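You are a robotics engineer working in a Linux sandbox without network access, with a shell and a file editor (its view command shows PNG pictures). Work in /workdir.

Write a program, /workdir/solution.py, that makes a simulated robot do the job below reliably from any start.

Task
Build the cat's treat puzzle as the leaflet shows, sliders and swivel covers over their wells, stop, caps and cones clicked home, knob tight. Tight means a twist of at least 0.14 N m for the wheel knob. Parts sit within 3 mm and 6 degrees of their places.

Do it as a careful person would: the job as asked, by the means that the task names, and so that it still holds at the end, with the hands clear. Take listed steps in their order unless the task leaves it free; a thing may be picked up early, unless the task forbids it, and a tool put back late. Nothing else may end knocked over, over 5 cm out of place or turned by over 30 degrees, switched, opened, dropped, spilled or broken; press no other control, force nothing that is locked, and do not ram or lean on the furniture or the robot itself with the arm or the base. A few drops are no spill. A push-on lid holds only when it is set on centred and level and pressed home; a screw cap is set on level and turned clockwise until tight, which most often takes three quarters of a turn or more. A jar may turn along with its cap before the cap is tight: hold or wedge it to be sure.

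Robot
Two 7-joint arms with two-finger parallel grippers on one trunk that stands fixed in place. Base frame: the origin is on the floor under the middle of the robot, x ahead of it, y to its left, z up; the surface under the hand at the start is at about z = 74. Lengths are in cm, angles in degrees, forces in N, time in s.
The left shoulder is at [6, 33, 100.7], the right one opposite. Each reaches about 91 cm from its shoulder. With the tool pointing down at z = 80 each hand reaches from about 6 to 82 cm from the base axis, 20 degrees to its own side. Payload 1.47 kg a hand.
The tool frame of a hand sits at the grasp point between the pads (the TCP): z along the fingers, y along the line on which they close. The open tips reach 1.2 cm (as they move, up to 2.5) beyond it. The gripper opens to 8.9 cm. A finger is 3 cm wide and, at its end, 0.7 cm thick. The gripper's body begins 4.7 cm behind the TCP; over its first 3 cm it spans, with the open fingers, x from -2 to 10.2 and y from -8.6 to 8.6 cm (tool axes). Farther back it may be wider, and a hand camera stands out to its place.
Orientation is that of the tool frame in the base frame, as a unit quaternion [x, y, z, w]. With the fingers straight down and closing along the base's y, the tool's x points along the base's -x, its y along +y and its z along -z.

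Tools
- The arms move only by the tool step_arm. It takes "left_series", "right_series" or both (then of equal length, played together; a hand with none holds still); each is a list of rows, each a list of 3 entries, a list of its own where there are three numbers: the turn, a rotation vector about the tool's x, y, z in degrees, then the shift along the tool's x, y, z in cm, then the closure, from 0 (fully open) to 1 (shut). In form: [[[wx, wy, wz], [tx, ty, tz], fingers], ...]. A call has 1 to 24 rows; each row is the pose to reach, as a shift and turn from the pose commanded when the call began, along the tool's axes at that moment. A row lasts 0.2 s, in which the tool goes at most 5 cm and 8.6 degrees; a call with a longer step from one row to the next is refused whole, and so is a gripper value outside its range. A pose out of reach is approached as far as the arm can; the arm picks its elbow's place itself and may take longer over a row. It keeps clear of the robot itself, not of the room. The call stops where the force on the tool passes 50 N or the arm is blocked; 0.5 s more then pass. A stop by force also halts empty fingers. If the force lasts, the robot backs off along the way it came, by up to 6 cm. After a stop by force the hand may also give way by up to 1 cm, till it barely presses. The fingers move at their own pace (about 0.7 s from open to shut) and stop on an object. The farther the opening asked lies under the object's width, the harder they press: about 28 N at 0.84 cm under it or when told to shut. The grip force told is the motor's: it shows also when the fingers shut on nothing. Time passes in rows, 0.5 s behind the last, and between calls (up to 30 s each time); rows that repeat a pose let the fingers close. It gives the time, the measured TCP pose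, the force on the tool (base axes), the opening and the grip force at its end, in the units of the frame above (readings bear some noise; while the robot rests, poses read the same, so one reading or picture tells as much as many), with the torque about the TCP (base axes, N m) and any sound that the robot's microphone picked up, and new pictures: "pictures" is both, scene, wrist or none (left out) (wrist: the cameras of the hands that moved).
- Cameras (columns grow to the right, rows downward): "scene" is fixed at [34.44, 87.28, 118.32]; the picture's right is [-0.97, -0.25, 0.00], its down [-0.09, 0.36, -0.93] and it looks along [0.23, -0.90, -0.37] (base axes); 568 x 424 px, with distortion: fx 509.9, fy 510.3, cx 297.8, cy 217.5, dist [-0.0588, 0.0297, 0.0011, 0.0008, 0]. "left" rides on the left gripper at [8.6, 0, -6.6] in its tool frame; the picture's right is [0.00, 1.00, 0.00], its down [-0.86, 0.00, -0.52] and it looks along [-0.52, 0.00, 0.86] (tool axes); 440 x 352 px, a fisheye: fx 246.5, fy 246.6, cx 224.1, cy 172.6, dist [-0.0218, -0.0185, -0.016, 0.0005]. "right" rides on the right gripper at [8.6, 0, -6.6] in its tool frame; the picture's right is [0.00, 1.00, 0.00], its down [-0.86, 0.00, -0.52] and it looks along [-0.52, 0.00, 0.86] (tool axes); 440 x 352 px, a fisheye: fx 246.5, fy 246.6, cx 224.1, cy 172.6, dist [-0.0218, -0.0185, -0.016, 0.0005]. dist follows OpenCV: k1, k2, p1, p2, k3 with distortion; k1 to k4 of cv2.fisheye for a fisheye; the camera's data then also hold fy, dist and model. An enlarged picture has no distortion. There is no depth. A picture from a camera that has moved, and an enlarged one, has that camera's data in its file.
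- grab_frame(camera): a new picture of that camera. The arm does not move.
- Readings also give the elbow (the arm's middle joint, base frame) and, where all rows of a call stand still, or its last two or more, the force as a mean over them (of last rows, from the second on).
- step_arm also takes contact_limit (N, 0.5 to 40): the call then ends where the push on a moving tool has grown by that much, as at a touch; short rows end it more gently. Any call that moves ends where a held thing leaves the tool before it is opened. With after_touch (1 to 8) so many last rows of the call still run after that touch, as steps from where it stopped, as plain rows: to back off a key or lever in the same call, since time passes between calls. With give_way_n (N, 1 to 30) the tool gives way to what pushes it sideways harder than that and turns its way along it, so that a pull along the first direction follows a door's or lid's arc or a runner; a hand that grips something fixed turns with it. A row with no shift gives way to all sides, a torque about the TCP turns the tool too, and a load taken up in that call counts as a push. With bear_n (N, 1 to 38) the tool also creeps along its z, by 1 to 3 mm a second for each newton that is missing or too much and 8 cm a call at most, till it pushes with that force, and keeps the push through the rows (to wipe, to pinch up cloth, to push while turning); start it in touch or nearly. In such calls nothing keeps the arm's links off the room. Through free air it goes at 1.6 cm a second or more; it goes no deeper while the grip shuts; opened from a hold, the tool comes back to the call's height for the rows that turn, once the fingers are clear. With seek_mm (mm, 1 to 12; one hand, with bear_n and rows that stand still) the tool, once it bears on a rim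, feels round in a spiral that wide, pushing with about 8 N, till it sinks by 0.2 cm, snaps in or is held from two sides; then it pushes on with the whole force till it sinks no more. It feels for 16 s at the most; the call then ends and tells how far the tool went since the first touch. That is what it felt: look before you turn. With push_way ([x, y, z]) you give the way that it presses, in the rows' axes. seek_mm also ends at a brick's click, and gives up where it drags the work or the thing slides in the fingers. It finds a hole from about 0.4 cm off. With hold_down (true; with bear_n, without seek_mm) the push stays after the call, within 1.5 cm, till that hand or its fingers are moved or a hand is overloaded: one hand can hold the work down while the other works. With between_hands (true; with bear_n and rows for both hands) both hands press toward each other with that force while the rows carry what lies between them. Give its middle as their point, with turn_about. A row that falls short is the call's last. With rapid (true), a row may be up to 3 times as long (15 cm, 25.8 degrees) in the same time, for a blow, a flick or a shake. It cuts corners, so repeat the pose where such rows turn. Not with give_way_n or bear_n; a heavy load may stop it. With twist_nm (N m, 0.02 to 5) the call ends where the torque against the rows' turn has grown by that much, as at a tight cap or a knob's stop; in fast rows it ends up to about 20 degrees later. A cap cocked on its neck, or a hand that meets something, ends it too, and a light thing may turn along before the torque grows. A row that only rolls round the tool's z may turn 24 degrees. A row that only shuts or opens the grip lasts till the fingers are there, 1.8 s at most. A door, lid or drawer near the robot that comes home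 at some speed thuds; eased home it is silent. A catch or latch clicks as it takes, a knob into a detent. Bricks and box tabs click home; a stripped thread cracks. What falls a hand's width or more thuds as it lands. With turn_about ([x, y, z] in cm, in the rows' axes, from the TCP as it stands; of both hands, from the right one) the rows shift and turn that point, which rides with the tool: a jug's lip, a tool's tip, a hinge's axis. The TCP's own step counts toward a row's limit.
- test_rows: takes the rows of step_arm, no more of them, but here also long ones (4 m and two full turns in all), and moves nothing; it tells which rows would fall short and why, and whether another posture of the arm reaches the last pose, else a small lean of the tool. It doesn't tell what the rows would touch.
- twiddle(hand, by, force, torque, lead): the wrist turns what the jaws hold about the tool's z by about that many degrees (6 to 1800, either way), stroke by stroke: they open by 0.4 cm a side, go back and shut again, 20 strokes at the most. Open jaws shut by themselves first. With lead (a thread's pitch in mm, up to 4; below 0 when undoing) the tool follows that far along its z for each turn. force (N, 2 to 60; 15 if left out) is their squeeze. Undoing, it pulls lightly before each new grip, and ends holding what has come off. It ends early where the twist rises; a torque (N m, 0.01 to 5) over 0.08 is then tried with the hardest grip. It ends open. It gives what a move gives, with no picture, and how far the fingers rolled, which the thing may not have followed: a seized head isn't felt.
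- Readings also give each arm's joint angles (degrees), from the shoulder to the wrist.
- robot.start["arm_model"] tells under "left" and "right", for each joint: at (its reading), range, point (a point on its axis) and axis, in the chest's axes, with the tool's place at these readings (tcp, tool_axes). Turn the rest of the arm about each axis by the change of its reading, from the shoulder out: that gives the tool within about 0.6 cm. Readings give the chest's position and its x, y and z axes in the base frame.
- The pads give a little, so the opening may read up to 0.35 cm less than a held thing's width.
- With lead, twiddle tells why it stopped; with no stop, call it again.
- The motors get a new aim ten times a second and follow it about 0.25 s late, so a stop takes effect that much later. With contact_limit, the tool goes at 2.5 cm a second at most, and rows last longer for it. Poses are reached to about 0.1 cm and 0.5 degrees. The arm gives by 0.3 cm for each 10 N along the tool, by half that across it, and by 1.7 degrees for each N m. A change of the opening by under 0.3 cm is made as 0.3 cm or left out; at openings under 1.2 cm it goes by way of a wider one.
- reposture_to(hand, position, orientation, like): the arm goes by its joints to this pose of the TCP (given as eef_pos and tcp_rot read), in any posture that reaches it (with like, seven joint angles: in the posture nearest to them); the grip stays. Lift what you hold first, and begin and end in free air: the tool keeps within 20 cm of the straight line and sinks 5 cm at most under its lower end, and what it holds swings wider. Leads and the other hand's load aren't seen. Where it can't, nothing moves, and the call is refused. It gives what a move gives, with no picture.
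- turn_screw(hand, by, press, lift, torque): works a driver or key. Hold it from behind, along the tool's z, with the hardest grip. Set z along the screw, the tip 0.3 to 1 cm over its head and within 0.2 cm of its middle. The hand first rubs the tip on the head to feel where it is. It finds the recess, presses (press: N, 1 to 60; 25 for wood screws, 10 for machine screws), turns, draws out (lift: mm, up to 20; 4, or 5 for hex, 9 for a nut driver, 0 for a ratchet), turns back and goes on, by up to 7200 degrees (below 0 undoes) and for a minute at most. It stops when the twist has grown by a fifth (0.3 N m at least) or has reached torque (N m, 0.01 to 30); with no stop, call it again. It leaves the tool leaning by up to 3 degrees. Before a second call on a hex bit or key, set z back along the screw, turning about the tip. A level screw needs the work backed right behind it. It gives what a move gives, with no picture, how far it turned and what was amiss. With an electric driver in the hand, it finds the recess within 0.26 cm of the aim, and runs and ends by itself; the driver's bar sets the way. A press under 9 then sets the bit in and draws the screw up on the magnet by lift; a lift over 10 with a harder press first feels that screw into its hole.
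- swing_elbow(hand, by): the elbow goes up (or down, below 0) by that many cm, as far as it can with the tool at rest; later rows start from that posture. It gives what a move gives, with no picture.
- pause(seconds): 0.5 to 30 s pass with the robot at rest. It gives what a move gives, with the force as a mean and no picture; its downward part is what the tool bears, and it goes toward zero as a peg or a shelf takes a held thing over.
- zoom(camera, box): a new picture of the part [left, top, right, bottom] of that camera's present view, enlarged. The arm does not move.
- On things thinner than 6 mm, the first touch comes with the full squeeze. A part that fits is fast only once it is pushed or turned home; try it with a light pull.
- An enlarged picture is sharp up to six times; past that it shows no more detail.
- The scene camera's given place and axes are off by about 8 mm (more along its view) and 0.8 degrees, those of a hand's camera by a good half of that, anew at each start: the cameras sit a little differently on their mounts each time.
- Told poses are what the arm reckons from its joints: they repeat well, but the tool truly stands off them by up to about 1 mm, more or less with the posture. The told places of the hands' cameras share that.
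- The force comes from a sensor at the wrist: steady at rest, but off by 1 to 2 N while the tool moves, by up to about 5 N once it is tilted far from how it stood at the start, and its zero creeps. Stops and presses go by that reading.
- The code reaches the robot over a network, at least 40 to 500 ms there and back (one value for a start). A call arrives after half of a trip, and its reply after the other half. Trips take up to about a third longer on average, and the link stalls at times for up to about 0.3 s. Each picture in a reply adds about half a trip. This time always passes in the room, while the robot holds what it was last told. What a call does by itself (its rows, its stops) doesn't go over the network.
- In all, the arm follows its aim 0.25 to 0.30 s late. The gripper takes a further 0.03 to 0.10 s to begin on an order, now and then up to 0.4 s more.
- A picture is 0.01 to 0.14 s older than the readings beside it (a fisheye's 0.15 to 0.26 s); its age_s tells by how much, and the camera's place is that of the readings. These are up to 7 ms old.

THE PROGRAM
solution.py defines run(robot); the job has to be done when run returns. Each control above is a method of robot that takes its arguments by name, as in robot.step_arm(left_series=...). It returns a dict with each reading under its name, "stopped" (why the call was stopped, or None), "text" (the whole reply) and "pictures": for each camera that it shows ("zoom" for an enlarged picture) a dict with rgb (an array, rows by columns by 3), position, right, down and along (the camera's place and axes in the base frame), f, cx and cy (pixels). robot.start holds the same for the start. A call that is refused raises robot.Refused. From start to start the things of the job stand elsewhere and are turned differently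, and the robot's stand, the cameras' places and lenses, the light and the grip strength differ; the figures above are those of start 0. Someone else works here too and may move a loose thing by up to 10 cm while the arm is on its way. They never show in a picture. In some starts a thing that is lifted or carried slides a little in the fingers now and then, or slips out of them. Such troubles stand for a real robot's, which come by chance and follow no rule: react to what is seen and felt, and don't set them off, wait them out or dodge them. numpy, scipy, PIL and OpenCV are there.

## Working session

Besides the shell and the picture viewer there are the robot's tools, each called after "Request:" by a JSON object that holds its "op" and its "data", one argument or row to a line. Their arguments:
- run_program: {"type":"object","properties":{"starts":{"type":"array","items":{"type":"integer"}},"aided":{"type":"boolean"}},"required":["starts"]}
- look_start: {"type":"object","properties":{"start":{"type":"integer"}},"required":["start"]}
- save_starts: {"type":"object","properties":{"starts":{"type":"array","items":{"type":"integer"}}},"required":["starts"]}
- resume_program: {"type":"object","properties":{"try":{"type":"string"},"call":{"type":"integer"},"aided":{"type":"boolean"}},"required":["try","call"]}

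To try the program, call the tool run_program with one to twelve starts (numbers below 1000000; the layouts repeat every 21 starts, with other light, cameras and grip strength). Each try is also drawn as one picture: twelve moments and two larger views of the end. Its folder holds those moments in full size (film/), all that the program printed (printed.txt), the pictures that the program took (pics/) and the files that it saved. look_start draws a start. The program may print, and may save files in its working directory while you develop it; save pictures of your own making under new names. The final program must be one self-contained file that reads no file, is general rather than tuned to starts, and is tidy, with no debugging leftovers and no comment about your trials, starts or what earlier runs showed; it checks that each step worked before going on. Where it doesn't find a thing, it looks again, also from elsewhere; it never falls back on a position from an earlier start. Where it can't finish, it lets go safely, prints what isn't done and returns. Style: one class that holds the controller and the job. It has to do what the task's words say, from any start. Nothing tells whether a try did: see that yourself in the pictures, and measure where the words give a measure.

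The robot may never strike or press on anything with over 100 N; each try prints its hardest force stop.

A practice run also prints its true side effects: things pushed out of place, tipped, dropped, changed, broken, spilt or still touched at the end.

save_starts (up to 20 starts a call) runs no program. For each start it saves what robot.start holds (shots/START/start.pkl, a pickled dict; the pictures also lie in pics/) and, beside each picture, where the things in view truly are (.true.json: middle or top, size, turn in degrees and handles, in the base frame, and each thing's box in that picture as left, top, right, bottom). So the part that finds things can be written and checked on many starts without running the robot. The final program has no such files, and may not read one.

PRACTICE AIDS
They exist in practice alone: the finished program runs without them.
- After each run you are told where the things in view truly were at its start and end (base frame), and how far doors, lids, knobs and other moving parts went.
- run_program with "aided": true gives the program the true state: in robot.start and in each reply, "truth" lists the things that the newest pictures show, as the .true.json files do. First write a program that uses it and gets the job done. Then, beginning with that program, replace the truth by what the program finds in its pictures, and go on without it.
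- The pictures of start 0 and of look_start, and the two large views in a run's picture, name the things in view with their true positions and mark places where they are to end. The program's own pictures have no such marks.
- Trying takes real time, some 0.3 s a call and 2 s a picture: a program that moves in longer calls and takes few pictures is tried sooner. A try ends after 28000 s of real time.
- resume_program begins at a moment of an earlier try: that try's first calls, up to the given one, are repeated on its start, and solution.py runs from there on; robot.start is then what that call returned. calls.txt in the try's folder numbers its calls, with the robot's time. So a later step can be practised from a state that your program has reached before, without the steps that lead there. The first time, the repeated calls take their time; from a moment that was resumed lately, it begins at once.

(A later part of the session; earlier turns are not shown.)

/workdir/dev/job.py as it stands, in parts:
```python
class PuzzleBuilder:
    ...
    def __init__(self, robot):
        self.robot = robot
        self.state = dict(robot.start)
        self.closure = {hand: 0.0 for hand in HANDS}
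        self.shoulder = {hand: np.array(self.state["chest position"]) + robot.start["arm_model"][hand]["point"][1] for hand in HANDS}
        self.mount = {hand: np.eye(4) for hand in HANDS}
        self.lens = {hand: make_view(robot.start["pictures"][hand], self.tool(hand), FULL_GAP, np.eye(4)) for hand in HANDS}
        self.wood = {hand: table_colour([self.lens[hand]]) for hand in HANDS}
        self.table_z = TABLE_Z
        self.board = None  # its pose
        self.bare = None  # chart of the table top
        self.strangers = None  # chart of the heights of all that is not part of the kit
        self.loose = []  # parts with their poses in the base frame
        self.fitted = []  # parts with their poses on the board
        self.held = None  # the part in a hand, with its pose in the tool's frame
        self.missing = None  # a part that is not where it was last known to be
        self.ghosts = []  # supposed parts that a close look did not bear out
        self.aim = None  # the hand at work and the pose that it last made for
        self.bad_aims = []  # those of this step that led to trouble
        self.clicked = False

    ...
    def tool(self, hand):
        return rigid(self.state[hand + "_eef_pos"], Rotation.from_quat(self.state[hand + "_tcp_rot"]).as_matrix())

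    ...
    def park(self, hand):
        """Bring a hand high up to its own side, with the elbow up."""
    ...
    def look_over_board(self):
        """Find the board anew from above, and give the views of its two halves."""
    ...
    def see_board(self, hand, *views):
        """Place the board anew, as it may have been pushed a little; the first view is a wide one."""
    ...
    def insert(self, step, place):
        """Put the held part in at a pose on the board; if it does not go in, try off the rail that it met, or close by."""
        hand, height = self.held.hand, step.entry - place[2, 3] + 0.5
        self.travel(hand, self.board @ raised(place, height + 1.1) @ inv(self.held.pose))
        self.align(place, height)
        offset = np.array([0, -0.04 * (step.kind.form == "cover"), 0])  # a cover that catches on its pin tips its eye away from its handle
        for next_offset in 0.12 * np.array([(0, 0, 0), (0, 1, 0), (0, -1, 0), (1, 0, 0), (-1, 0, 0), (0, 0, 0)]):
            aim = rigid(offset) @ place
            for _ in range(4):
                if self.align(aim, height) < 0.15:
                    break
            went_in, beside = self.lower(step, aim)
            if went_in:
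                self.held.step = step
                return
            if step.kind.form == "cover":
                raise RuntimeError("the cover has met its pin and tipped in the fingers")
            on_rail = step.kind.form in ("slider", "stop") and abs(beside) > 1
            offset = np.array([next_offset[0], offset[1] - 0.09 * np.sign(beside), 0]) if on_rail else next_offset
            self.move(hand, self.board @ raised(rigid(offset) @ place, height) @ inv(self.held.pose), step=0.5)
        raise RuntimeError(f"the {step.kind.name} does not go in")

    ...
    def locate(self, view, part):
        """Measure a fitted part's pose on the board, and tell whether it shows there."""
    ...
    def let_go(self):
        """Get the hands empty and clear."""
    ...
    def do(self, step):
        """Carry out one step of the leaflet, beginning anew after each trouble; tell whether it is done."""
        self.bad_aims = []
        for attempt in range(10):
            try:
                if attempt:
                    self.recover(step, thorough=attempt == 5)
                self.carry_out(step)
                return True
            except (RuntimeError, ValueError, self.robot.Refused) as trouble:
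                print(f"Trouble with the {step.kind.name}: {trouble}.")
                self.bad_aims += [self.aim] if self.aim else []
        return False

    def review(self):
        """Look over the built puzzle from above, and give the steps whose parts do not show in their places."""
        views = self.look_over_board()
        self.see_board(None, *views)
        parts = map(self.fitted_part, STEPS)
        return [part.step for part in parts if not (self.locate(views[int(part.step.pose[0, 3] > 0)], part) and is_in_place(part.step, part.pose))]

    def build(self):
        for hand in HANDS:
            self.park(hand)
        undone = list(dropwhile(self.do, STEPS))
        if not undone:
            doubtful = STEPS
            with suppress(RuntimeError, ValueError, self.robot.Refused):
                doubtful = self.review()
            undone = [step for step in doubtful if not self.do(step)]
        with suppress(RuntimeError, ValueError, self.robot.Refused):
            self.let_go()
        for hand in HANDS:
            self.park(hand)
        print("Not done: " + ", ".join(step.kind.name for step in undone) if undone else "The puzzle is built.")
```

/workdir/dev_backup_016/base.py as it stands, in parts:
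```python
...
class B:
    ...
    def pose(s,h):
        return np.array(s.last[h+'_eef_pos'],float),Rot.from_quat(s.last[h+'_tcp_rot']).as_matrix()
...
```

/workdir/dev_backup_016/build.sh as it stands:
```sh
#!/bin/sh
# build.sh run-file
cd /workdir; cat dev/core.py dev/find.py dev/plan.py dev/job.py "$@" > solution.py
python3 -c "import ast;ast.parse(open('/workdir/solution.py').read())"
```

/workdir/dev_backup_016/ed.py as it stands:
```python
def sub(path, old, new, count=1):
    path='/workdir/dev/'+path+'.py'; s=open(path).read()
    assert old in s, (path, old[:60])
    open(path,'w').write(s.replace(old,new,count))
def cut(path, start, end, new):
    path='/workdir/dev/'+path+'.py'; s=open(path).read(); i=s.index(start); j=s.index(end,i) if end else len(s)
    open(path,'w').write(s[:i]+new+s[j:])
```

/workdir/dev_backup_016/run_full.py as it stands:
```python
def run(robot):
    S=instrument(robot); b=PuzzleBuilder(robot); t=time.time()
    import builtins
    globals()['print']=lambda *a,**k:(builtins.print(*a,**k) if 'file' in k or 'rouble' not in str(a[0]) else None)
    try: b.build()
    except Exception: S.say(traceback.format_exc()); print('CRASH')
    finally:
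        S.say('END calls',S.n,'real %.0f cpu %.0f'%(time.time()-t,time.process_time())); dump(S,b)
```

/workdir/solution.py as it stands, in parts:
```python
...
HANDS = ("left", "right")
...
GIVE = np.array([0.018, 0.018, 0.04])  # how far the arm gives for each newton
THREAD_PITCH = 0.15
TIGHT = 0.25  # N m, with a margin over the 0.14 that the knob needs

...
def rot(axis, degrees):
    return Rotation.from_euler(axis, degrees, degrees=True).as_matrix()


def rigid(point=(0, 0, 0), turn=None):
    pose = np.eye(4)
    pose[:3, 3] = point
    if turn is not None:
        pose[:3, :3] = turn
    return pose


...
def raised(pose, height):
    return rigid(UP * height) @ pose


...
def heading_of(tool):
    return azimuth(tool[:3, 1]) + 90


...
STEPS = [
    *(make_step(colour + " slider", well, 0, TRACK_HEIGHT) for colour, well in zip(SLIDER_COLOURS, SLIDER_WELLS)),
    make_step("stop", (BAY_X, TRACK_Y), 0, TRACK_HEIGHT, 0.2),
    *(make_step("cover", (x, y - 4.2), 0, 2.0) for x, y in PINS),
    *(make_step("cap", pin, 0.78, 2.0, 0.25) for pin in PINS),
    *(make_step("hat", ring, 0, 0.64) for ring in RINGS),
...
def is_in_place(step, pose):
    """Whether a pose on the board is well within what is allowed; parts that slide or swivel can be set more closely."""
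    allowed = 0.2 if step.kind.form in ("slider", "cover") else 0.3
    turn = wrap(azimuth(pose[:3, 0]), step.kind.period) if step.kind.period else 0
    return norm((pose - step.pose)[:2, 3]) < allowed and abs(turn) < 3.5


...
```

```bash
cd /workdir; python3 - <<'E'
exec(open('/workdir/dev/ed.py').read())
sub('core','''THREAD_PITCH = 0.15
''','''AIM_SHORT = 0.04  # a held part comes down a hair more to the camera's side than it shows
THREAD_PITCH = 0.15
''')
sub('job','''        offset = np.array([0, -0.04 * (step.kind.form == "cover"), 0])  # a cover that catches on its pin tips its eye away from its handle
''','''        offset, lead = np.zeros(3), -AIM_SHORT * rot("z", heading_of(inv(self.board) @ self.tool(hand)))[:, 0]
''')
sub('job','''            aim = rigid(offset) @ place
''','''            aim = rigid(offset + lead) @ place
''')
sub('job','''raised(rigid(offset) @ place, height) @ inv(self.held.pose), step=0.5)''','''raised(rigid(offset + lead) @ place, height) @ inv(self.held.pose), step=0.5)''')
sub('job','''        self.state = dict(robot.start)
''','''        self.troubles = (RuntimeError, ValueError, LookupError, cv2.error, robot.Refused)
        self.state = dict(robot.start)
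''')
sub('job','''            except (RuntimeError, ValueError, self.robot.Refused) as trouble:''','''            except self.troubles as trouble:''')
cut('job','    def review(self):',None,'''    def review(self):
        """Look over the built puzzle from above, and give the steps whose parts do not show in their places."""
        try:
            views = self.look_over_board()
            self.see_board(None, *views)
        except self.troubles:
            return STEPS
        parts = map(self.fitted_part, STEPS)
        return [part.step for part in parts if not (self.locate(views[int(part.step.pose[0, 3] > 0)], part) and is_in_place(part.step, part.pose))]

    def build(self):
        """Do the leaflet's steps in their order, check the whole and set it right, and end with the hands clear."""
        for hand in HANDS:
            self.park(hand)
        undone, doubtful = list(dropwhile(self.do, STEPS)), STEPS
        for _ in range(2):
            if doubtful and not undone:
                doubtful = self.review()
                undone = [step for step in doubtful if not self.do(step)]
        with suppress(*self.troubles):
            self.let_go()
        for hand in HANDS:
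            self.park(hand)
        print("Not done: " + ", ".join(step.kind.name for step in undone) if undone else "The puzzle is built.")
''')
E
tail -32 dev/job.py; sh dev/build.sh dev/debug.py dev/run_full.py; cp solution.py dev/sol_021.py; python3 -m pyflakes solution.py 2>&1 | head
```

```text
                    self.recover(step, thorough=attempt == 5)
                self.carry_out(step)
                return True
            except self.troubles as trouble:
                print(f"Trouble with the {step.kind.name}: {trouble}.")
                self.bad_aims += [self.aim] if self.aim else []
        return False

    def review(self):
        """Look over the built puzzle from above, and give the steps whose parts do not show in their places."""
        try:
            views = self.look_over_board()
            self.see_board(None, *views)
        except self.troubles:
            return STEPS
        parts = map(self.fitted_part, STEPS)
        return [part.step for part in parts if not (self.locate(views[int(part.step.pose[0, 3] > 0)], part) and is_in_place(part.step, part.pose))]

    def build(self):
        """Do the leaflet's steps in their order, check the whole and set it right, and end with the hands clear."""
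        for hand in HANDS:
            self.park(hand)
        undone, doubtful = list(dropwhile(self.do, STEPS)), STEPS
        for _ in range(2):
            if doubtful and not undone:
                doubtful = self.review()
                undone = [step for step in doubtful if not self.do(step)]
        with suppress(*self.troubles):
            self.let_go()
        for hand in HANDS:
            self.park(hand)
        print("Not done: " + ", ".join(step.kind.name for step in undone) if undone else "The puzzle is built.")
python3.13: No module named pyflakes
```

Request:
{"op": "run_program", "data": {
  "starts": [39,40,41,22,24,25,26,49,29,33]
}}

```text
start 39: the program ran to its end; ended at 1400 s after 853 calls; force stops 0; side effects: none; picture: runs/021_start39/film.png
truly, at the start (base frame, cm): puzzle board middle [62.0, -7.1, 77.0], turned -88.0 degrees; red slider middle [55.2, 22.5, 75.3], turned 31.0 degrees; yellow slider middle [40.6, 3.9, 75.3], turned 28.0 degrees; green slider middle [65.9, 14.9, 75.3], turned 129.0 degrees; blue slider middle [43.7, 14.4, 75.3], turned 59.0 degrees; swivel cover middle [60.3, 31.1, 75.2], turned 58.0 degrees; swivel cover middle [36.4, 33.7, 75.2], turned 117.0 degrees; swivel cover middle [74.9, 31.9, 75.2], turned 174.0 degrees; treat hat middle [42.2, -14.9, 75.4], turned 172.0 degrees; treat hat middle [67.3, -46.5, 75.4], turned -77.0 degrees; treat wheel middle [85.8, -34.0, 75.3], turned 2.0 degrees; track stop middle [31.2, -34.4, 75.3], turned 107.0 degrees; pin cap middle [75.2, 20.6, 74.8], turned 71.0 degrees; pin cap middle [57.4, 16.1, 74.8], turned 121.0 degrees; pin cap middle [76.5, 5.4, 74.8], turned -78.0 degrees; paw cone middle [40.3, -5.6, 75.1], turned -140.0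 degrees
truly, at the end (base frame, cm): puzzle board middle [62.0, -7.1, 77.0], turned -88.0 degrees; red slider middle [54.0, 4.3, 77.5], turned -88.0 degrees; yellow slider middle [54.3, -0.8, 77.5], turned 92.0 degrees; green slider middle [54.5, -6.0, 77.5], turned 92.0 degrees; blue slider middle [54.6, -11.1, 77.5], turned 92.0 degrees; swivel cover middle [68.0, -4.2, 77.4], turned -88.0 degrees; swivel cover middle [67.6, 5.3, 77.4], turned -88.0 degrees; swivel cover middle [67.8, 0.5, 77.4], turned -88.0 degrees; treat hat middle [60.3, 4.6, 77.6], turned -156.0 degrees; treat hat middle [60.5, -1.4, 77.6], turned -32.0 degrees; treat wheel middle [67.7, -14.6, 77.5], turned -39.0 degrees; track stop middle [54.9, -16.2, 77.5], turned 93.0 degrees; pin cap middle [70.3, -4.1, 77.8], turned 24.0 degrees; pin cap middle [69.9, 5.4, 77.8], turned 111.0 degrees; pin cap middle [70.1, 0.6, 77.8], turned -149.0 degrees; paw cone middle [60.7, -20.3, 78.2], turned -71.0 degrees
The puzzle is built.

start 40: the program ran to its end; ended at 1218 s after 829 calls; force stops 0; side effects: none; picture: runs/021_start40/film.png
truly, at the start (base frame, cm): puzzle board middle [66.4, 0.6, 77.0], turned -83.0 degrees; red slider middle [45.5, 1.8, 75.3], turned 61.0 degrees; yellow slider middle [63.1, 42.7, 75.3], turned 67.0 degrees; green slider middle [75.7, 43.2, 75.3], turned 10.0 degrees; blue slider middle [57.0, 33.0, 75.3], turned -120.0 degrees; swivel cover middle [68.1, 23.3, 75.2], turned -56.0 degrees; swivel cover middle [44.9, 18.7, 75.2], turned 74.0 degrees; swivel cover middle [67.1, 33.1, 75.2], turned -114.0 degrees; treat hat middle [81.8, -30.4, 75.4], turned -173.0 degrees; treat hat middle [67.0, -27.6, 75.4], turned 158.0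 degrees; treat wheel middle [69.6, -43.3, 75.3], turned -72.0 degrees; track stop middle [51.3, -35.3, 75.3], turned 64.0 degrees; pin cap middle [51.3, 10.2, 74.8], turned 110.0 degrees; pin cap middle [86.2, 23.8, 74.8], turned 29.0 degrees; pin cap middle [76.4, 26.1, 74.8], turned 84.0 degrees; paw cone middle [74.7, -30.3, 75.1], turned 59.0 degrees
truly, at the end (base frame, cm): puzzle board middle [66.1, 0.5, 77.0], turned -84.0 degrees; red slider middle [57.4, 11.5, 77.5], turned 96.0 degrees; yellow slider middle [58.0, 6.3, 77.5], turned -85.0 degrees; green slider middle [58.5, 1.2, 77.5], turned -85.0 degrees; blue slider middle [59.1, -3.9, 77.5], turned -84.0 degrees; swivel cover middle [71.0, 13.3, 77.4], turned -84.0 degrees; swivel cover middle [71.9, 3.6, 77.4], turned -84.0 degrees; swivel cover middle [71.4, 8.5, 77.4], turned -85.0 degrees; treat hat middle [63.6, 12.2, 77.6], turned -142.0 degrees; treat hat middle [64.3, 6.1, 77.6], turned -167.0 degrees; treat wheel middle [72.3, -6.7, 77.5], turned -36.0 degrees; track stop middle [59.5, -9.0, 77.5], turned 96.0 degrees; pin cap middle [73.3, 13.5, 77.8], turned 119.0 degrees; pin cap middle [73.7, 8.7, 77.8], turned -26.0 degrees; pin cap middle [74.2, 3.9, 77.8], turned 87.0 degrees; paw cone middle [65.2, -8.6, 78.2], turned 80.0 degrees
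The puzzle is built.

start 41: the program ran to its end; ended at 1170 s after 818 calls; force stops 0; side effects: none; picture: runs/021_start41/film.png
truly, at the start (base frame, cm): puzzle board middle [54.3, 0.5, 77.0], turned 6.0 degrees; red slider middle [68.8, 17.4, 75.3], turned 96.0 degrees; yellow slider middle [54.8, 30.8, 75.3], turned 149.0 degrees; green slider middle [30.5, 26.8, 75.3], turned -15.0 degrees; blue slider middle [75.1, 33.8, 75.3], turned -176.0 degrees; swivel cover middle [57.3, 19.7, 75.2], turned 176.0 degrees; swivel cover middle [68.1, 28.6, 75.2], turned 14.0 degrees; swivel cover middle [58.8, 50.8, 75.2], turned -44.0 degrees; treat hat middle [74.5, -14.5, 75.4], turned 157.0 degrees; treat hat middle [45.6, -24.3, 75.4], turned -28.0 degrees; treat wheel middle [70.1, -32.1, 75.3], turned 6.0 degrees; track stop middle [50.2, -40.1, 75.3], turned 145.0 degrees; pin cap middle [37.4, 18.1, 74.8], turned -1.0 degrees; pin cap middle [72.8, 42.6, 74.8], turned 11.0 degrees; pin cap middle [83.1, 29.8, 74.8], turned 80.0 degrees; paw cone middle [76.9, -23.3, 75.1], turned 47.0 degrees
truly, at the end (base frame, cm): puzzle board middle [54.3, 0.5, 77.0], turned 6.0 degrees; red slider middle [43.4, -8.1, 77.5], turned -175.0 degrees; yellow slider middle [48.4, -7.6, 77.5], turned -175.0 degrees; green slider middle [53.6, -7.1, 77.5], turned -174.0 degrees; blue slider middle [58.8, -6.5, 77.5], turned -174.0 degrees; swivel cover middle [51.1, 6.2, 77.4], turned 6.0 degrees; swivel cover middle [46.4, 5.8, 77.4], turned 7.0 degrees; swivel cover middle [41.6, 5.3, 77.4], turned 7.0 degrees; treat hat middle [48.9, -1.3, 77.6], turned 134.0 degrees; treat hat middle [42.7, -1.9, 77.6], turned -6.0 degrees; treat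 wheel middle [61.5, 6.7, 77.5], turned 40.0 degrees; track stop middle [63.8, -6.0, 77.5], turned -174.0 degrees; pin cap middle [41.3, 7.6, 77.8], turned -9.0 degrees; pin cap middle [46.1, 8.1, 77.8], turned -30.0 degrees; pin cap middle [50.8, 8.6, 77.8], turned 22.0 degrees; paw cone middle [55.1, -1.2, 78.2], turned -21.0 degrees
The puzzle is built.

start 22: the program ran to its end; ended at 1244 s after 816 calls; force stops 0; side effects: none; picture: runs/021_start22/film.png
truly, at the start (base frame, cm): puzzle board middle [55.1, 5.1, 77.0], turned 7.0 degrees; red slider middle [65.0, 24.4, 75.3], turned -153.0 degrees; yellow slider middle [58.0, 29.7, 75.3], turned -74.0 degrees; green slider middle [74.2, 26.4, 75.3], turned 36.0 degrees; blue slider middle [77.7, 34.2, 75.3], turned 111.0 degrees; swivel cover middle [50.1, 45.7, 75.2], turned 36.0 degrees; swivel cover middle [37.7, 28.5, 75.2], turned -67.0 degrees; swivel cover middle [71.8, 41.8, 75.2], turned -84.0 degrees; treat hat middle [41.8, -12.1, 75.4], turned 7.0 degrees; treat hat middle [50.3, -24.1, 75.4], turned 175.0 degrees; treat wheel middle [82.6, -25.2, 75.3], turned -128.0 degrees; track stop middle [48.2, -39.2, 75.3], turned 150.0 degrees; pin cap middle [76.0, 12.5, 74.8], turned 67.0 degrees; pin cap middle [50.4, 29.6, 74.8], turned 81.0 degrees; pin cap middle [69.3, 32.7, 74.8], turned 138.0 degrees; paw cone middle [71.2, -16.9, 75.1], turned 47.0 degrees
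truly, at the end (base frame, cm): puzzle board middle [55.0, 5.1, 77.0], turned 7.0 degrees; red slider middle [44.3, -3.8, 77.5], turned -174.0 degrees; yellow slider middle [49.5, -3.1, 77.5], turned 7.0 degrees; green slider middle [54.7, -2.5, 77.5], turned 7.0 degrees; blue slider middle [59.7, -1.8, 77.5], turned 8.0 degrees; swivel cover middle [46.9, 10.1, 77.4], turned 8.0 degrees; swivel cover middle [51.7, 10.8, 77.4], turned 8.0 degrees; swivel cover middle [42.1, 9.5, 77.4], turned 8.0 degrees; treat hat middle [49.7, 3.2, 77.6], turned 17.0 degrees; treat hat middle [43.5, 2.3, 77.6], turned -159.0 degrees; treat wheel middle [62.0, 11.4, 77.5], turned -93.0 degrees; track stop middle [64.7, -1.2, 77.5], turned -173.0 degrees; pin cap middle [46.6, 12.5, 77.8], turned 167.0 degrees; pin cap middle [51.3, 13.1, 77.8], turned 56.0 degrees; pin cap middle [41.8, 11.9, 77.8], turned 106.0 degrees; paw cone middle [64.1, 4.5, 78.2], turned -33.0 degrees
The puzzle is built.

start 24: the program ran to its end; ended at 1436 s after 810 calls; force stops 0; side effects: none; picture: runs/021_start24/film.png
truly, at the start (base frame, cm): puzzle board middle [47.8, -5.4, 77.0], turned 5.0 degrees; red slider middle [71.5, -4.9, 75.3], turned -14.0 degrees; yellow slider middle [56.1, 34.3, 75.3], turned 33.0 degrees; green slider middle [84.4, 23.8, 75.3], turned 104.0 degrees; blue slider middle [44.0, 19.6, 75.3], turned -19.0 degrees; swivel cover middle [69.6, 10.7, 75.2], turned 159.0 degrees; swivel cover middle [66.4, 37.0, 75.2], turned -160.0 degrees; swivel cover middle [61.8, 22.3, 75.2], turned -74.0 degrees; treat hat middle [87.8, -31.1, 75.4], turned 13.0 degrees; treat hat middle [58.1, -40.0, 75.4], turned 163.0 degrees; treat wheel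 middle [42.7, -42.7, 75.3], turned -65.0 degrees; track stop middle [72.7, -35.5, 75.3], turned -104.0 degrees; pin cap middle [70.3, 28.0, 74.8], turned -140.0 degrees; pin cap middle [62.1, 16.0, 74.8], turned -105.0 degrees; pin cap middle [69.3, 19.4, 74.8], turned 169.0 degrees; paw cone middle [71.8, -21.3, 75.1], turned -148.0 degrees
truly, at the end (base frame, cm): puzzle board middle [47.7, -5.4, 77.0], turned 5.0 degrees; red slider middle [36.6, -14.0, 77.5], turned 5.0 degrees; yellow slider middle [41.8, -13.5, 77.5], turned 4.0 degrees; green slider middle [47.0, -13.0, 77.5], turned 5.0 degrees; blue slider middle [52.2, -12.5, 77.5], turned 5.0 degrees; swivel cover middle [35.0, -0.5, 77.4], turned 5.0 degrees; swivel cover middle [44.6, 0.4, 77.4], turned 6.0 degrees; swivel cover middle [39.8, 0.0, 77.4], turned 7.0 degrees; treat hat middle [42.2, -7.2, 77.6], turned 89.0 degrees; treat hat middle [36.1, -7.8, 77.6], turned -159.0 degrees; treat wheel middle [55.0, 0.7, 77.5], turned -14.0 degrees; track stop middle [57.2, -12.0, 77.5], turned -175.0 degrees; pin cap middle [39.6, 2.3, 77.8], turned -177.0 degrees; pin cap middle [44.4, 2.7, 77.8], turned -127.0 degrees; pin cap middle [34.8, 1.8, 77.8], turned 146.0 degrees; paw cone middle [48.5, -7.1, 78.2], turned 36.0 degrees
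The puzzle is built.

start 25: the program ran to its end; ended at 1535 s after 960 calls; force stops 0; side effects: none; picture: runs/021_start25/film.png
truly, at the start (base frame, cm): puzzle board middle [55.6, -8.0, 77.0], turned 175.0 degrees; red slider middle [35.4, 20.7, 75.3], turned 123.0 degrees; yellow slider middle [72.4, 25.9, 75.3], turned 46.0 degrees; green slider middle [49.8, 24.5, 75.3], turned -12.0 degrees; blue slider middle [44.9, 14.6, 75.3], turned 57.0 degrees; swivel cover middle [57.8, 28.3, 75.2], turned -92.0 degrees; swivel cover middle [47.7, 38.1, 75.2], turned 66.0 degrees; swivel cover middle [68.8, 15.7, 75.2], turned -20.0 degrees; treat hat middle [34.4, -23.8, 75.4], turned 89.0 degrees; treat hat middle [80.5, -33.0, 75.4], turned 119.0 degrees; treat wheel middle [65.9, -40.1, 75.3], turned -95.0 degrees; track stop middle [31.6, -35.1, 75.3], turned 98.0 degrees; pin cap middle [38.4, 28.0, 74.8], turned 6.0 degrees; pin cap middle [74.7, 14.3, 74.8], turned 66.0 degrees; pin cap middle [60.1, 35.5, 74.8], turned 16.0 degrees; paw cone middle [80.4, -44.7, 75.1], turned -139.0 degrees
truly, at the end (base frame, cm): puzzle board middle [55.5, -7.6, 77.0], turned 174.0 degrees; red slider middle [68.0, -1.5, 77.5], turned -5.0 degrees; yellow slider middle [63.1, -0.9, 77.5], turned -6.0 degrees; green slider middle [57.7, -0.4, 77.5], turned -6.0 degrees; blue slider middle [52.5, 0.2, 77.5], turned -6.0 degrees; swivel cover middle [62.3, -14.5, 77.4], turned 173.0 degrees; swivel cover middle [57.5, -13.9, 77.4], turned 173.0 degrees; swivel cover middle [67.0, -15.0, 77.4], turned 173.0 degrees; treat hat middle [61.3, -6.9, 77.6], turned 97.0 degrees; treat hat middle [67.4, -7.6, 77.6], turned 107.0 degrees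; treat wheel middle [47.2, -12.1, 77.5], turned -70.0 degrees; track stop middle [47.5, 0.8, 77.5], turned -6.0 degrees; pin cap middle [57.1, -16.3, 77.8], turned -128.0 degrees; pin cap middle [61.9, -16.8, 77.8], turned 1.0 degrees; pin cap middle [66.7, -17.3, 77.8], turned 40.0 degrees; paw cone middle [50.9, -5.3, 78.2], turned -112.0 degrees
The puzzle is built.

start 26: the program ran to its end; ended at 1481 s after 819 calls; force stops 0; side effects: none; picture: runs/021_start26/film.png
truly, at the start (base frame, cm): puzzle board middle [57.8, 5.4, 77.0], turned 87.0 degrees; red slider middle [61.2, 31.4, 75.3], turned 100.0 degrees; yellow slider middle [60.5, 38.5, 75.3], turned 99.0 degrees; green slider middle [87.1, 32.3, 75.3], turned -155.0 degrees; blue slider middle [73.4, 2.9, 75.3], turned -51.0 degrees; swivel cover middle [54.2, 48.5, 75.2], turned -118.0 degrees; swivel cover middle [46.0, 43.2, 75.2], turned -168.0 degrees; swivel cover middle [77.9, 40.6, 75.2], turned 68.0 degrees; treat hat middle [37.9, -1.6, 75.4], turned 55.0 degrees; treat hat middle [38.8, -12.9, 75.4], turned 86.0 degrees; treat wheel middle [76.9, -37.6, 75.3], turned 44.0 degrees; track stop middle [73.3, -15.1, 75.3], turned -71.0 degrees; pin cap middle [50.1, 33.4, 74.8], turned 67.0 degrees; pin cap middle [67.4, 30.7, 74.8], turned -147.0 degrees; pin cap middle [51.5, 28.2, 74.8], turned 35.0 degrees; paw cone middle [66.7, -38.0, 75.1], turned 76.0 degrees
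truly, at the end (base frame, cm): puzzle board middle [57.7, 5.4, 77.0], turned 88.0 degrees; red slider middle [64.7, -6.7, 77.5], turned 88.0 degrees; yellow slider middle [64.9, -1.5, 77.5], turned 88.0 degrees; green slider middle [65.2, 3.6, 77.5], turned 88.0 degrees; blue slider middle [65.3, 8.9, 77.5], turned -92.0 degrees; swivel cover middle [51.6, 3.0, 77.4], turned 87.0 degrees; swivel cover middle [51.2, -6.6, 77.4], turned 87.0 degrees; swivel cover middle [51.4, -1.7, 77.4], turned 88.0 degrees; treat hat middle [58.9, -0.3, 77.6], turned 64.0 degrees; treat hat middle [58.6, -6.4, 77.6], turned 110.0 degrees; treat wheel middle [52.6, 13.5, 77.5], turned 84.0 degrees; track stop middle [65.5, 14.0, 77.5], turned -92.0 degrees; pin cap middle [49.2, 3.2, 77.8], turned 33.0 degrees; pin cap middle [48.8, -6.4, 77.8], turned 163.0 degrees; pin cap middle [49.0, -1.6, 77.8], turned 3.0 degrees; paw cone middle [59.9, 14.3, 78.2], turned -16.0 degrees
The puzzle is built.

start 49: the program ran to its end; ended at 1595 s after 1073 calls; force stops 0; side effects: none; picture: runs/021_start49/film.png
truly, at the start (base frame, cm): puzzle board middle [72.5, -5.9, 77.0], turned -91.0 degrees; red slider middle [51.8, 4.3, 75.3], turned -131.0 degrees; yellow slider middle [55.0, 12.9, 75.3], turned -160.0 degrees; green slider middle [88.1, 25.8, 75.3], turned 83.0 degrees; blue slider middle [58.0, 22.3, 75.3], turned 157.0 degrees; swivel cover middle [72.5, 33.8, 75.2], turned -46.0 degrees; swivel cover middle [50.8, 36.3, 75.2], turned -155.0 degrees; swivel cover middle [68.4, 16.9, 75.2], turned -100.0 degrees; treat hat middle [59.6, -28.3, 75.4], turned -146.0 degrees; treat hat middle [56.2, -19.8, 75.4], turned -1.0 degrees; treat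 wheel middle [84.6, -35.9, 75.3], turned -172.0 degrees; track stop middle [75.2, -30.6, 75.3], turned -122.0 degrees; pin cap middle [78.8, 17.4, 74.8], turned -148.0 degrees; pin cap middle [77.7, 22.6, 74.8], turned 6.0 degrees; pin cap middle [46.0, 18.9, 74.8], turned -5.0 degrees; paw cone middle [50.8, -14.3, 75.1], turned 10.0 degrees
truly, at the end (base frame, cm): puzzle board middle [72.4, -5.9, 77.0], turned -91.0 degrees; red slider middle [65.2, 6.1, 77.5], turned -91.0 degrees; yellow slider middle [65.0, 0.9, 77.5], turned -91.0 degrees; green slider middle [64.9, -4.3, 77.5], turned 89.0 degrees; blue slider middle [64.9, -9.6, 77.5], turned 89.0 degrees; swivel cover middle [78.5, -3.4, 77.4], turned -92.0 degrees; swivel cover middle [78.6, 6.2, 77.4], turned -91.0 degrees; swivel cover middle [78.6, 1.4, 77.4], turned -92.0 degrees; treat hat middle [71.2, -0.2, 77.6], turned -164.0 degrees; treat hat middle [71.4, 5.9, 77.6], turned 35.0 degrees; treat wheel middle [77.7, -13.8, 77.5], turned -110.0 degrees; track stop middle [64.7, -14.6, 77.5], turned -91.0 degrees; pin cap middle [80.9, 1.3, 77.8], turned 166.0 degrees; pin cap middle [80.8, -3.5, 77.8], turned 79.0 degrees; pin cap middle [81.0, 6.1, 77.8], turned 86.0 degrees; paw cone middle [70.5, -10.6, 78.2], turned -57.0 degrees
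The puzzle is built.

start 29: the program ran to its end; ended at 1472 s after 869 calls; force stops 0; side effects: none; picture: runs/021_start29/film.png
truly, at the start (base frame, cm): puzzle board middle [66.0, -0.5, 77.0], turned -90.0 degrees; red slider middle [49.9, -3.0, 75.3], turned -43.0 degrees; yellow slider middle [43.9, 13.7, 75.3], turned 149.0 degrees; green slider middle [36.5, 13.3, 75.3], turned -56.0 degrees; blue slider middle [68.5, 45.1, 75.3], turned 27.0 degrees; swivel cover middle [84.0, 28.4, 75.2], turned -71.0 degrees; swivel cover middle [70.2, 32.1, 75.2], turned -26.0 degrees; swivel cover middle [63.1, 22.1, 75.2], turned 126.0 degrees; treat hat middle [80.9, 0.6, 75.4], turned -7.0 degrees; treat hat middle [47.9, -29.9, 75.4], turned 134.0 degrees; treat wheel middle [75.1, -25.0, 75.3], turned -58.0 degrees; track stop middle [41.3, -2.9, 75.3], turned 76.0 degrees; pin cap middle [44.7, 22.3, 74.8], turned 97.0 degrees; pin cap middle [55.9, 19.6, 74.8], turned -166.0 degrees; pin cap middle [62.8, 40.3, 74.8], turned 127.0 degrees; paw cone middle [63.1, -36.5, 75.1], turned 23.0 degrees
truly, at the end (base frame, cm): puzzle board middle [65.9, -0.6, 77.0], turned -90.0 degrees; red slider middle [58.5, 11.2, 77.5], turned -90.0 degrees; yellow slider middle [58.5, 6.0, 77.5], turned 89.0 degrees; green slider middle [58.5, 1.0, 77.5], turned -91.0 degrees; blue slider middle [58.4, -4.3, 77.5], turned -90.0 degrees; swivel cover middle [72.1, 11.6, 77.4], turned -91.0 degrees; swivel cover middle [72.1, 6.8, 77.4], turned -90.0 degrees; swivel cover middle [72.0, 2.0, 77.4], turned -91.0 degrees; treat hat middle [64.7, 5.1, 77.6], turned 50.0 degrees; treat hat middle [64.7, 11.3, 77.6], turned 89.0 degrees; treat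 wheel middle [71.2, -8.4, 77.5], turned -56.0 degrees; track stop middle [58.3, -9.3, 77.5], turned 90.0 degrees; pin cap middle [74.4, 11.6, 77.8], turned -177.0 degrees; pin cap middle [74.3, 2.0, 77.8], turned 107.0 degrees; pin cap middle [74.4, 6.8, 77.8], turned 116.0 degrees; paw cone middle [64.0, -9.5, 78.2], turned 148.0 degrees
The puzzle is built.

start 33: the program ran to its end; ended at 1813 s after 1141 calls; force stops 0; side effects: none; picture: runs/021_start33/film.png
truly, at the start (base frame, cm): puzzle board middle [64.7, -3.5, 77.0], turned -90.0 degrees; red slider middle [75.0, 32.6, 75.3], turned -78.0 degrees; yellow slider middle [52.9, 23.6, 75.3], turned 20.0 degrees; green slider middle [66.6, 39.5, 75.3], turned -61.0 degrees; blue slider middle [60.0, 26.6, 75.3], turned 69.0 degrees; swivel cover middle [37.8, 17.4, 75.2], turned 138.0 degrees; swivel cover middle [50.4, 37.8, 75.2], turned -175.0 degrees; swivel cover middle [58.4, 16.7, 75.2], turned 88.0 degrees; treat hat middle [71.6, -26.2, 75.4], turned -55.0 degrees; treat hat middle [40.9, -13.3, 75.4], turned -63.0 degrees; treat wheel middle [80.2, -45.9, 75.3], turned -137.0 degrees; track stop middle [43.9, -3.8, 75.3], turned -4.0 degrees; pin cap middle [65.1, 20.5, 74.8], turned 3.0 degrees; pin cap middle [44.9, 31.9, 74.8], turned -54.0 degrees; pin cap middle [49.4, 0.4, 74.8], turned -26.0 degrees; paw cone middle [32.3, -12.7, 75.1], turned -71.0 degrees
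truly, at the end (base frame, cm): puzzle board middle [61.2, -10.6, 77.0], turned -108.0 degrees; red slider middle [57.8, 3.1, 77.5], turned -108.0 degrees; yellow slider middle [56.2, -2.0, 77.5], turned -109.0 degrees; green slider middle [54.6, -6.9, 77.5], turned -109.0 degrees; blue slider middle [53.0, -11.9, 77.5], turned -109.0 degrees; swivel cover middle [69.3, -5.3, 77.4], turned -109.0 degrees; swivel cover middle [67.8, -9.9, 77.4], turned -111.0 degrees; swivel cover middle [70.7, -0.8, 77.4], turned -108.0 degrees; treat hat middle [63.7, 1.1, 77.6], turned -160.0 degrees; treat hat middle [61.7, -4.7, 77.6], turned -98.0 degrees; treat wheel middle [64.0, -19.6, 77.5], turned -104.0 degrees; track stop middle [51.4, -16.7, 77.5], turned -107.0 degrees; pin cap middle [71.5, -6.2, 77.8], turned -59.0 degrees; pin cap middle [73.0, -1.6, 77.8], turned -46.0 degrees; pin cap middle [70.0, -10.7, 77.8], turned -101.0 degrees; paw cone middle [56.7, -18.6, 78.2], turned -111.0 degrees
The puzzle is built.
```

```bash
cd /workdir; for s in 39 40 41 22 24 25 26 49 29 33; do echo "--- $s"; grep -E '!!|>> (put|take|surv|rev)|leant|REFUSED|SCREWED|found|LOWERED.*False|END|Trace' runs/021_start$s/log.txt | grep -v 'survey #2$' | cut -c1-100 | sed 's/calls.*gave.*//; s/RuntimeError//'; done; grep 'CHECK.*slider' runs/021_start25/log.txt
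```

```text
--- 39
!! grasp #48 ('the fingers did not close on the red slider')
!! inspect #51 ('the red slider is not where it was')
 found red[64.3 23.3 75.3]0.87/0
 LOWERED green slider False beside 1.6 left 0.97 
 LOWERED green slider False beside -2.0 left 0.94 
!! travel #233 ('the left arm was stopped in row 9 (left hand): the held thing left the 
 found cov[45.8 23.9 75.2]0.87/0
!! travel #447 ('the right arm was stopped in row 8 (right hand): the held thing left th
 found con[67.3 -27.3 75.2]0.96/90
 SCREWED #840 turned 2172 [0.05 0.02 -0.79]
 >> review #845
END calls 853 real 3265 cpu 57
--- 40
!! grasp #134 ('the fingers did not close on the blue slider')
!! inspect #137 ('the blue slider is not where it was')
 found blu[59.2 27.8 75.3]0.87/0
 SCREWED #813 turned 2172 [-0.34 -0.10 -1.00]
 >> review #818
END calls 829 real 2861 cpu 54
--- 41
 LOWERED green slider False beside 2.9 left 0.34 
 LOWERED cone False beside -0.4 left 0.82 
 SCREWED #803 turned 2162 [0.02 0.02 -0.84]
 >> review #808
END calls 818 real 2783 cpu 50
--- 22
 SCREWED #801 turned 2165 [-0.13 -0.04 -1.06]
 >> review #806
END calls 816 real 3012 cpu 46
--- 24
!! travel #238 ('the left arm was stopped in row 7 (left hand): the held thing left the 
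 found cov[62.6 30.9 75.2]0.92/0
 LOWERED cone False beside -0.5 left 0.75 
 SCREWED #798 turned 2164 [0.03 0.03 -0.81]
 >> review #803
END calls 810 real 3278 cpu 57
--- 25
 LOWERED stop False beside 1.7 left 0.83 
 LOWERED stop False beside 0.2 left 1.03 
 LOWERED stop False beside -0.5 left 0.90 
 LOWERED stop False beside -1.8 left 0.71 
 LOWERED stop False beside -0.2 left 0.65 
!! align #572 ('the fingers would be in the way of the cone')
 >> put_aside #573
 LOWERED cone False beside -0.2 left 0.80 
 LOWERED cone False beside 1.3 left 0.87 
!! travel #703 ('the left arm does not get there')
 LOWERED cone False beside -0.2 left 0.77 
 SCREWED #935 turned 2164 [-0.01 0.05 -0.88]
 >> review #940
 >> review #950
END calls 960 real 3437 cpu 54
--- 26
 LOWERED yellow slider False beside -2.5 left 1.01 
 LOWERED stop False beside -3.2 left 0.88 
 LOWERED stop False beside 3.2 left 0.98 
 SCREWED #804 turned 2165 [-0.18 -0.07 -0.82]
 >> review #809
END calls 819 real 3586 cpu 47
--- 49
#414 reposture_to REFUSED it found no way there; nothing moved
!! align #512 ('the cone has slipped from the fingers')
 >> put_aside #513
!! travel #515 ('the right arm was stopped in row 8 (right hand): the held thing left th
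 found con[57.9 -6.1 75.1]0.90/90
!! travel #569 ('the left arm was stopped in row 3 (left hand): the held thing left the 
 found con[59.7 -15.1 75.1]0.90/90
 LOWERED cone False beside -0.2 left 0.80 
 LOWERED cone False beside -0.3 left 0.78 
 LOWERED cone False beside -0.2 left 0.89 
!! travel #823 ('the right arm was stopped in row 6 (right hand): the held thing left th
 found whe[82.3 -28.9 75.2]0.91/0
 SCREWED #1039 turned 2154 [-0.13 -0.10 -1.05]
 >> review #1044
 >> review #1055
END calls 1073 real 3747 cpu 75
--- 29
!! travel #112 ('the left arm was stopped in row 6 (left hand): the held thing left the 
 found gre[40.2 9.1 75.2]0.86/0
 SCREWED #856 turned 2170 [-0.09 0.03 -1.00]
 >> review #862
END calls 869 real 3815 cpu 56
--- 33
!! grasp #108 ('the fingers did not close on the green slider')
!! inspect #111 ('the green slider is not where it was')
 found gre[71.9 39.8 75.2]0.88/0
 LOWERED cone False beside -0.1 left 0.79 
!! lower #642 ('the wheel has slipped from the fingers')
 >> put_aside #643
!! travel #645 ('the right arm was stopped in row 7 (right hand): the held thing left th
 found 
 >> survey #652
 SCREWED #851 turned 2169 [0.08 0.01 -0.99]
 >> review #856
 >> take_again #866
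 >> take_again #881
 >> take_again #896
 >> take_again #914
 >> take_again #929
 >> take_again #949
!! look_at #966 ('the hat is not where it was left')
 found hat[75.5 -11.9 75.4]0.95/0
!! look_at #1084 ('the hat is not where it was left')
 found hat[60.2 -6.8 78.0]0.89/9
 >> review #1121
END calls 1141 real 3320 cpu 154
 CHECK #75 red slider [0.03 0.03 0.01][0.2 -0.0 -178.9] True sh 0.94/60 x1
 CHECK #102 yellow slider [-0.14 0.03 0.02][0.2 -0.0 -179.5] True sh 0.96/61 x1
 CHECK #137 green slider [0.04 0.10 0.01][0.1 -0.2 0.5] True sh 0.95/61 x1
 CHECK #170 blue slider [0.07 0.01 0.01][0.2 -0.0 -179.7] True sh 0.88/60 x1
 CHECK #942 red slider [-0.03 0.02 0.00][-0.1 0.0 -179.2] True 
 CHECK #942 yellow slider [-0.21 0.01 0.01][0.0 0.0 -179.7] True 
 CHECK #942 green slider [-0.01 0.07 -0.00][0.0 0.0 0.6] True 
 CHECK #944 blue slider [-0.02 0.04 -0.00][-0.0 0.0 -179.6] True sh 0.81/61 x1
 CHECK #949 yellow slider [-0.10 0.02 0.02][0.3 -0.1 -179.4] True sh 0.99/60 x1
 CHECK #955 red slider [-0.01 0.02 0.00][-0.1 0.0 -179.4] True 
 CHECK #955 yellow slider [-0.20 0.01 0.01][0.0 0.0 -179.5] True 
 CHECK #955 green slider [-0.01 0.07 -0.00][-0.0 0.0 0.9] True 
 CHECK #957 blue slider [-0.04 0.04 -0.00][0.1 -0.0 179.6] True sh 0.82/62 x1
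```

```bash
cd /workdir; awk '/== wheel/{f=1} f{print} /== knob/{exit}' runs/021_start33/log.txt | cut -c1-220 | head -70; grep -n '^64[0-9]\|^63[5-9]' runs/021_start33/calls.txt | cut -c1-200
```

```text
== wheel #626 t=916
 inspect #629 right [80.16 -45.92 75.26] moved [-0.09 -0.07 -0.02] score 0.94 tilt 0
 #631 r step contact=6 [79.84 -45.84 78.34] F [-0.6 0.1 0.2] Tz 0.04 gap 4.00  
 picked right final pitch 20 cost 3.2 gap 2.55 [-10 54 1 70 -4 36 7]
 held #636 [-0.05 0.01 0.09][0.1 0.3 0.1] sh 0.81/269 x6
 board #637 [0.08 0.00 0.02][-0.0 -0.0 0.0] z 76.23 sh 0.63/658 x1
 #638 r step contact=8 [69.87 -11.58 84.84] F [-0.7 -0.1 -0.4] Tz 0.01 gap 2.55  
 held #639 [0.01 -0.00 -0.00][-0.1 0.0 -0.2] sh 0.83/261 x1
 board #640 [-0.05 -0.00 -0.02][-0.0 0.0 -0.0] z 76.21 sh 0.64/552 x1
 #641 r step contact=8 [69.89 -11.56 84.90] F [-0.7 -0.1 -0.4] Tz 0.01 gap 2.55  
 #642 r step contact=4 [69.99 -11.54 81.70] F [0.6 0.5 2.7] Tz 0.02 gap 0.72 TOUCH 
!! lower #642 RuntimeError('the wheel has slipped from the fingers')
 >> recover #642
 #643 r paus seconds=1 [69.99 -11.54 81.70] F [0.9 -0.5 2.7] Tz 0.06 gap 0.72  
 >> put_aside #643
 #644 r step contact=15 [69.88 -11.56 85.06] F [-0.7 0.0 -10.4] Tz 0.03 gap 0.80  
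 #645 r step  [61.05 -22.76 85.98] F [-0.7 0.0 0.0] Tz 0.00 gap 0.00 stopped in row 7 (right hand): the held thing left the tool; the commanded pose is now the measured one 
!! travel #645 RuntimeError('the right arm was stopped in row 7 (right hand): the held thing left the tool; the commanded pose is now the measured one')
 >> recover #645
 #646 r paus seconds=1 [61.05 -22.74 85.97] F [-0.6 0.0 0.1] Tz 0.00 gap 0.00  
 look_round #646 wheel [61 -22 83]
 found 
 >> survey #652
 parked right [-26 9 52 123 -31 39 59]
 parked left [9 18 19 93 -8 45 5]
   make_out [663, 670] wheel [64 -19 77] -> [64.0 -19.5 77.3] tilt 1 score 0.66
   make_out [668, 670] wheel [50 -18 77] -> [51.5 -17.4 79.9] tilt 122 score 0.53
stock 2 kno(49,-10)0.91 whe(64,-19)0.66
   make_out [676, 663, 670] wheel [64 -19 77] -> [63.9 -19.7 77.5] tilt 1 score 0.70
 inspect #676 right [63.89 -19.66 77.45] moved [-0.08 -0.16 0.20] score 0.70 tilt 1
 #678 r step contact=6 [63.93 -19.65 80.12] F [-0.6 0.0 -0.2] Tz 0.04 gap 4.00  
 picked right relay[60 -32] pitch 0 cost 0.1 gap 2.55 [-0 34 16 97 -12 50 18]
 held #682 [-0.06 0.01 -0.03][0.3 -0.2 -0.8] sh 0.84/281 x1
 #683 r step contact=5 [60.11 -31.99 78.71] F [-0.6 -0.1 -0.4] Tz 0.04 gap 2.55  
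 #684 r step contact=3 [60.08 -31.97 77.94] F [-0.9 -0.2 0.4] Tz 0.03 gap 2.55 TOUCH 
 inspect #688 right [60.01 -31.98 75.27] moved [-0.02 0.02 -0.04] score 0.88 tilt 0
 #690 r step contact=6 [60.07 -31.96 77.87] F [-0.6 -0.3 -0.1] Tz 0.02 gap 3.95  
 picked right final pitch 0 cost 0.1 gap 2.55 [-11 27 13 112 -9 42 5]
 held #694 [-0.03 0.03 -0.05][0.0 0.0 0.2] sh 0.81/286 x1
 board #695 [0.10 -0.01 0.06][-0.0 0.0 -0.1] z 76.24 sh 0.63/756 x1
 #696 r step contact=8 [63.96 -19.71 84.33] F [-0.7 -0.3 -0.4] Tz 0.03 gap 2.55  
 held #697 [-0.01 -0.01 -0.01][0.0 -0.1 0.2] sh 0.82/284 x1
 board #698 [0.03 -0.00 -0.02][-0.0 0.0 0.0] z 76.22 sh 0.70/701 x1
 #699 r step contact=8 [63.95 -19.62 84.36] F [-0.5 -0.1 -0.4] Tz 0.02 gap 2.55  
 #700 r step contact=4 [63.97 -19.66 80.08] F [-0.8 -0.3 0.3] Tz 0.04 gap 2.55 TOUCH 
 LOWERED wheel True beside 1.0 left -0.01 calls 1 gave(tool) [0.02 0.04] board [0.03 0.03] pitch -0 [2 36 13 96 -10 49 22]
 board #705 [-0.05 -0.00 0.01][0.0 0.0 -0.0] z 76.23 sh 0.67/871 x1
 CHECK #704 wheel [0.02 0.03 -0.04][0.1 -0.4 104.7] True sh 0.79/309 x1
== knob #705 t=1093
635:635 932.7 s step_arm
636:636 932.8 s zoom
637:637 933.2 s grab_frame
638:638 934.6 s step_arm
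639:639 934.8 s zoom
640:640 935.0 s grab_frame
641:641 936.3 s step_arm
642:642 940.8 s step_arm
643:643 942.4 s pause
644:644 944.7 s step_arm
645:645 946.9 s step_arm
646:646 948.5 s pause
647:647 950.7 s step_arm
648:648 950.8 s grab_frame
649:649 952.8 s step_arm
```

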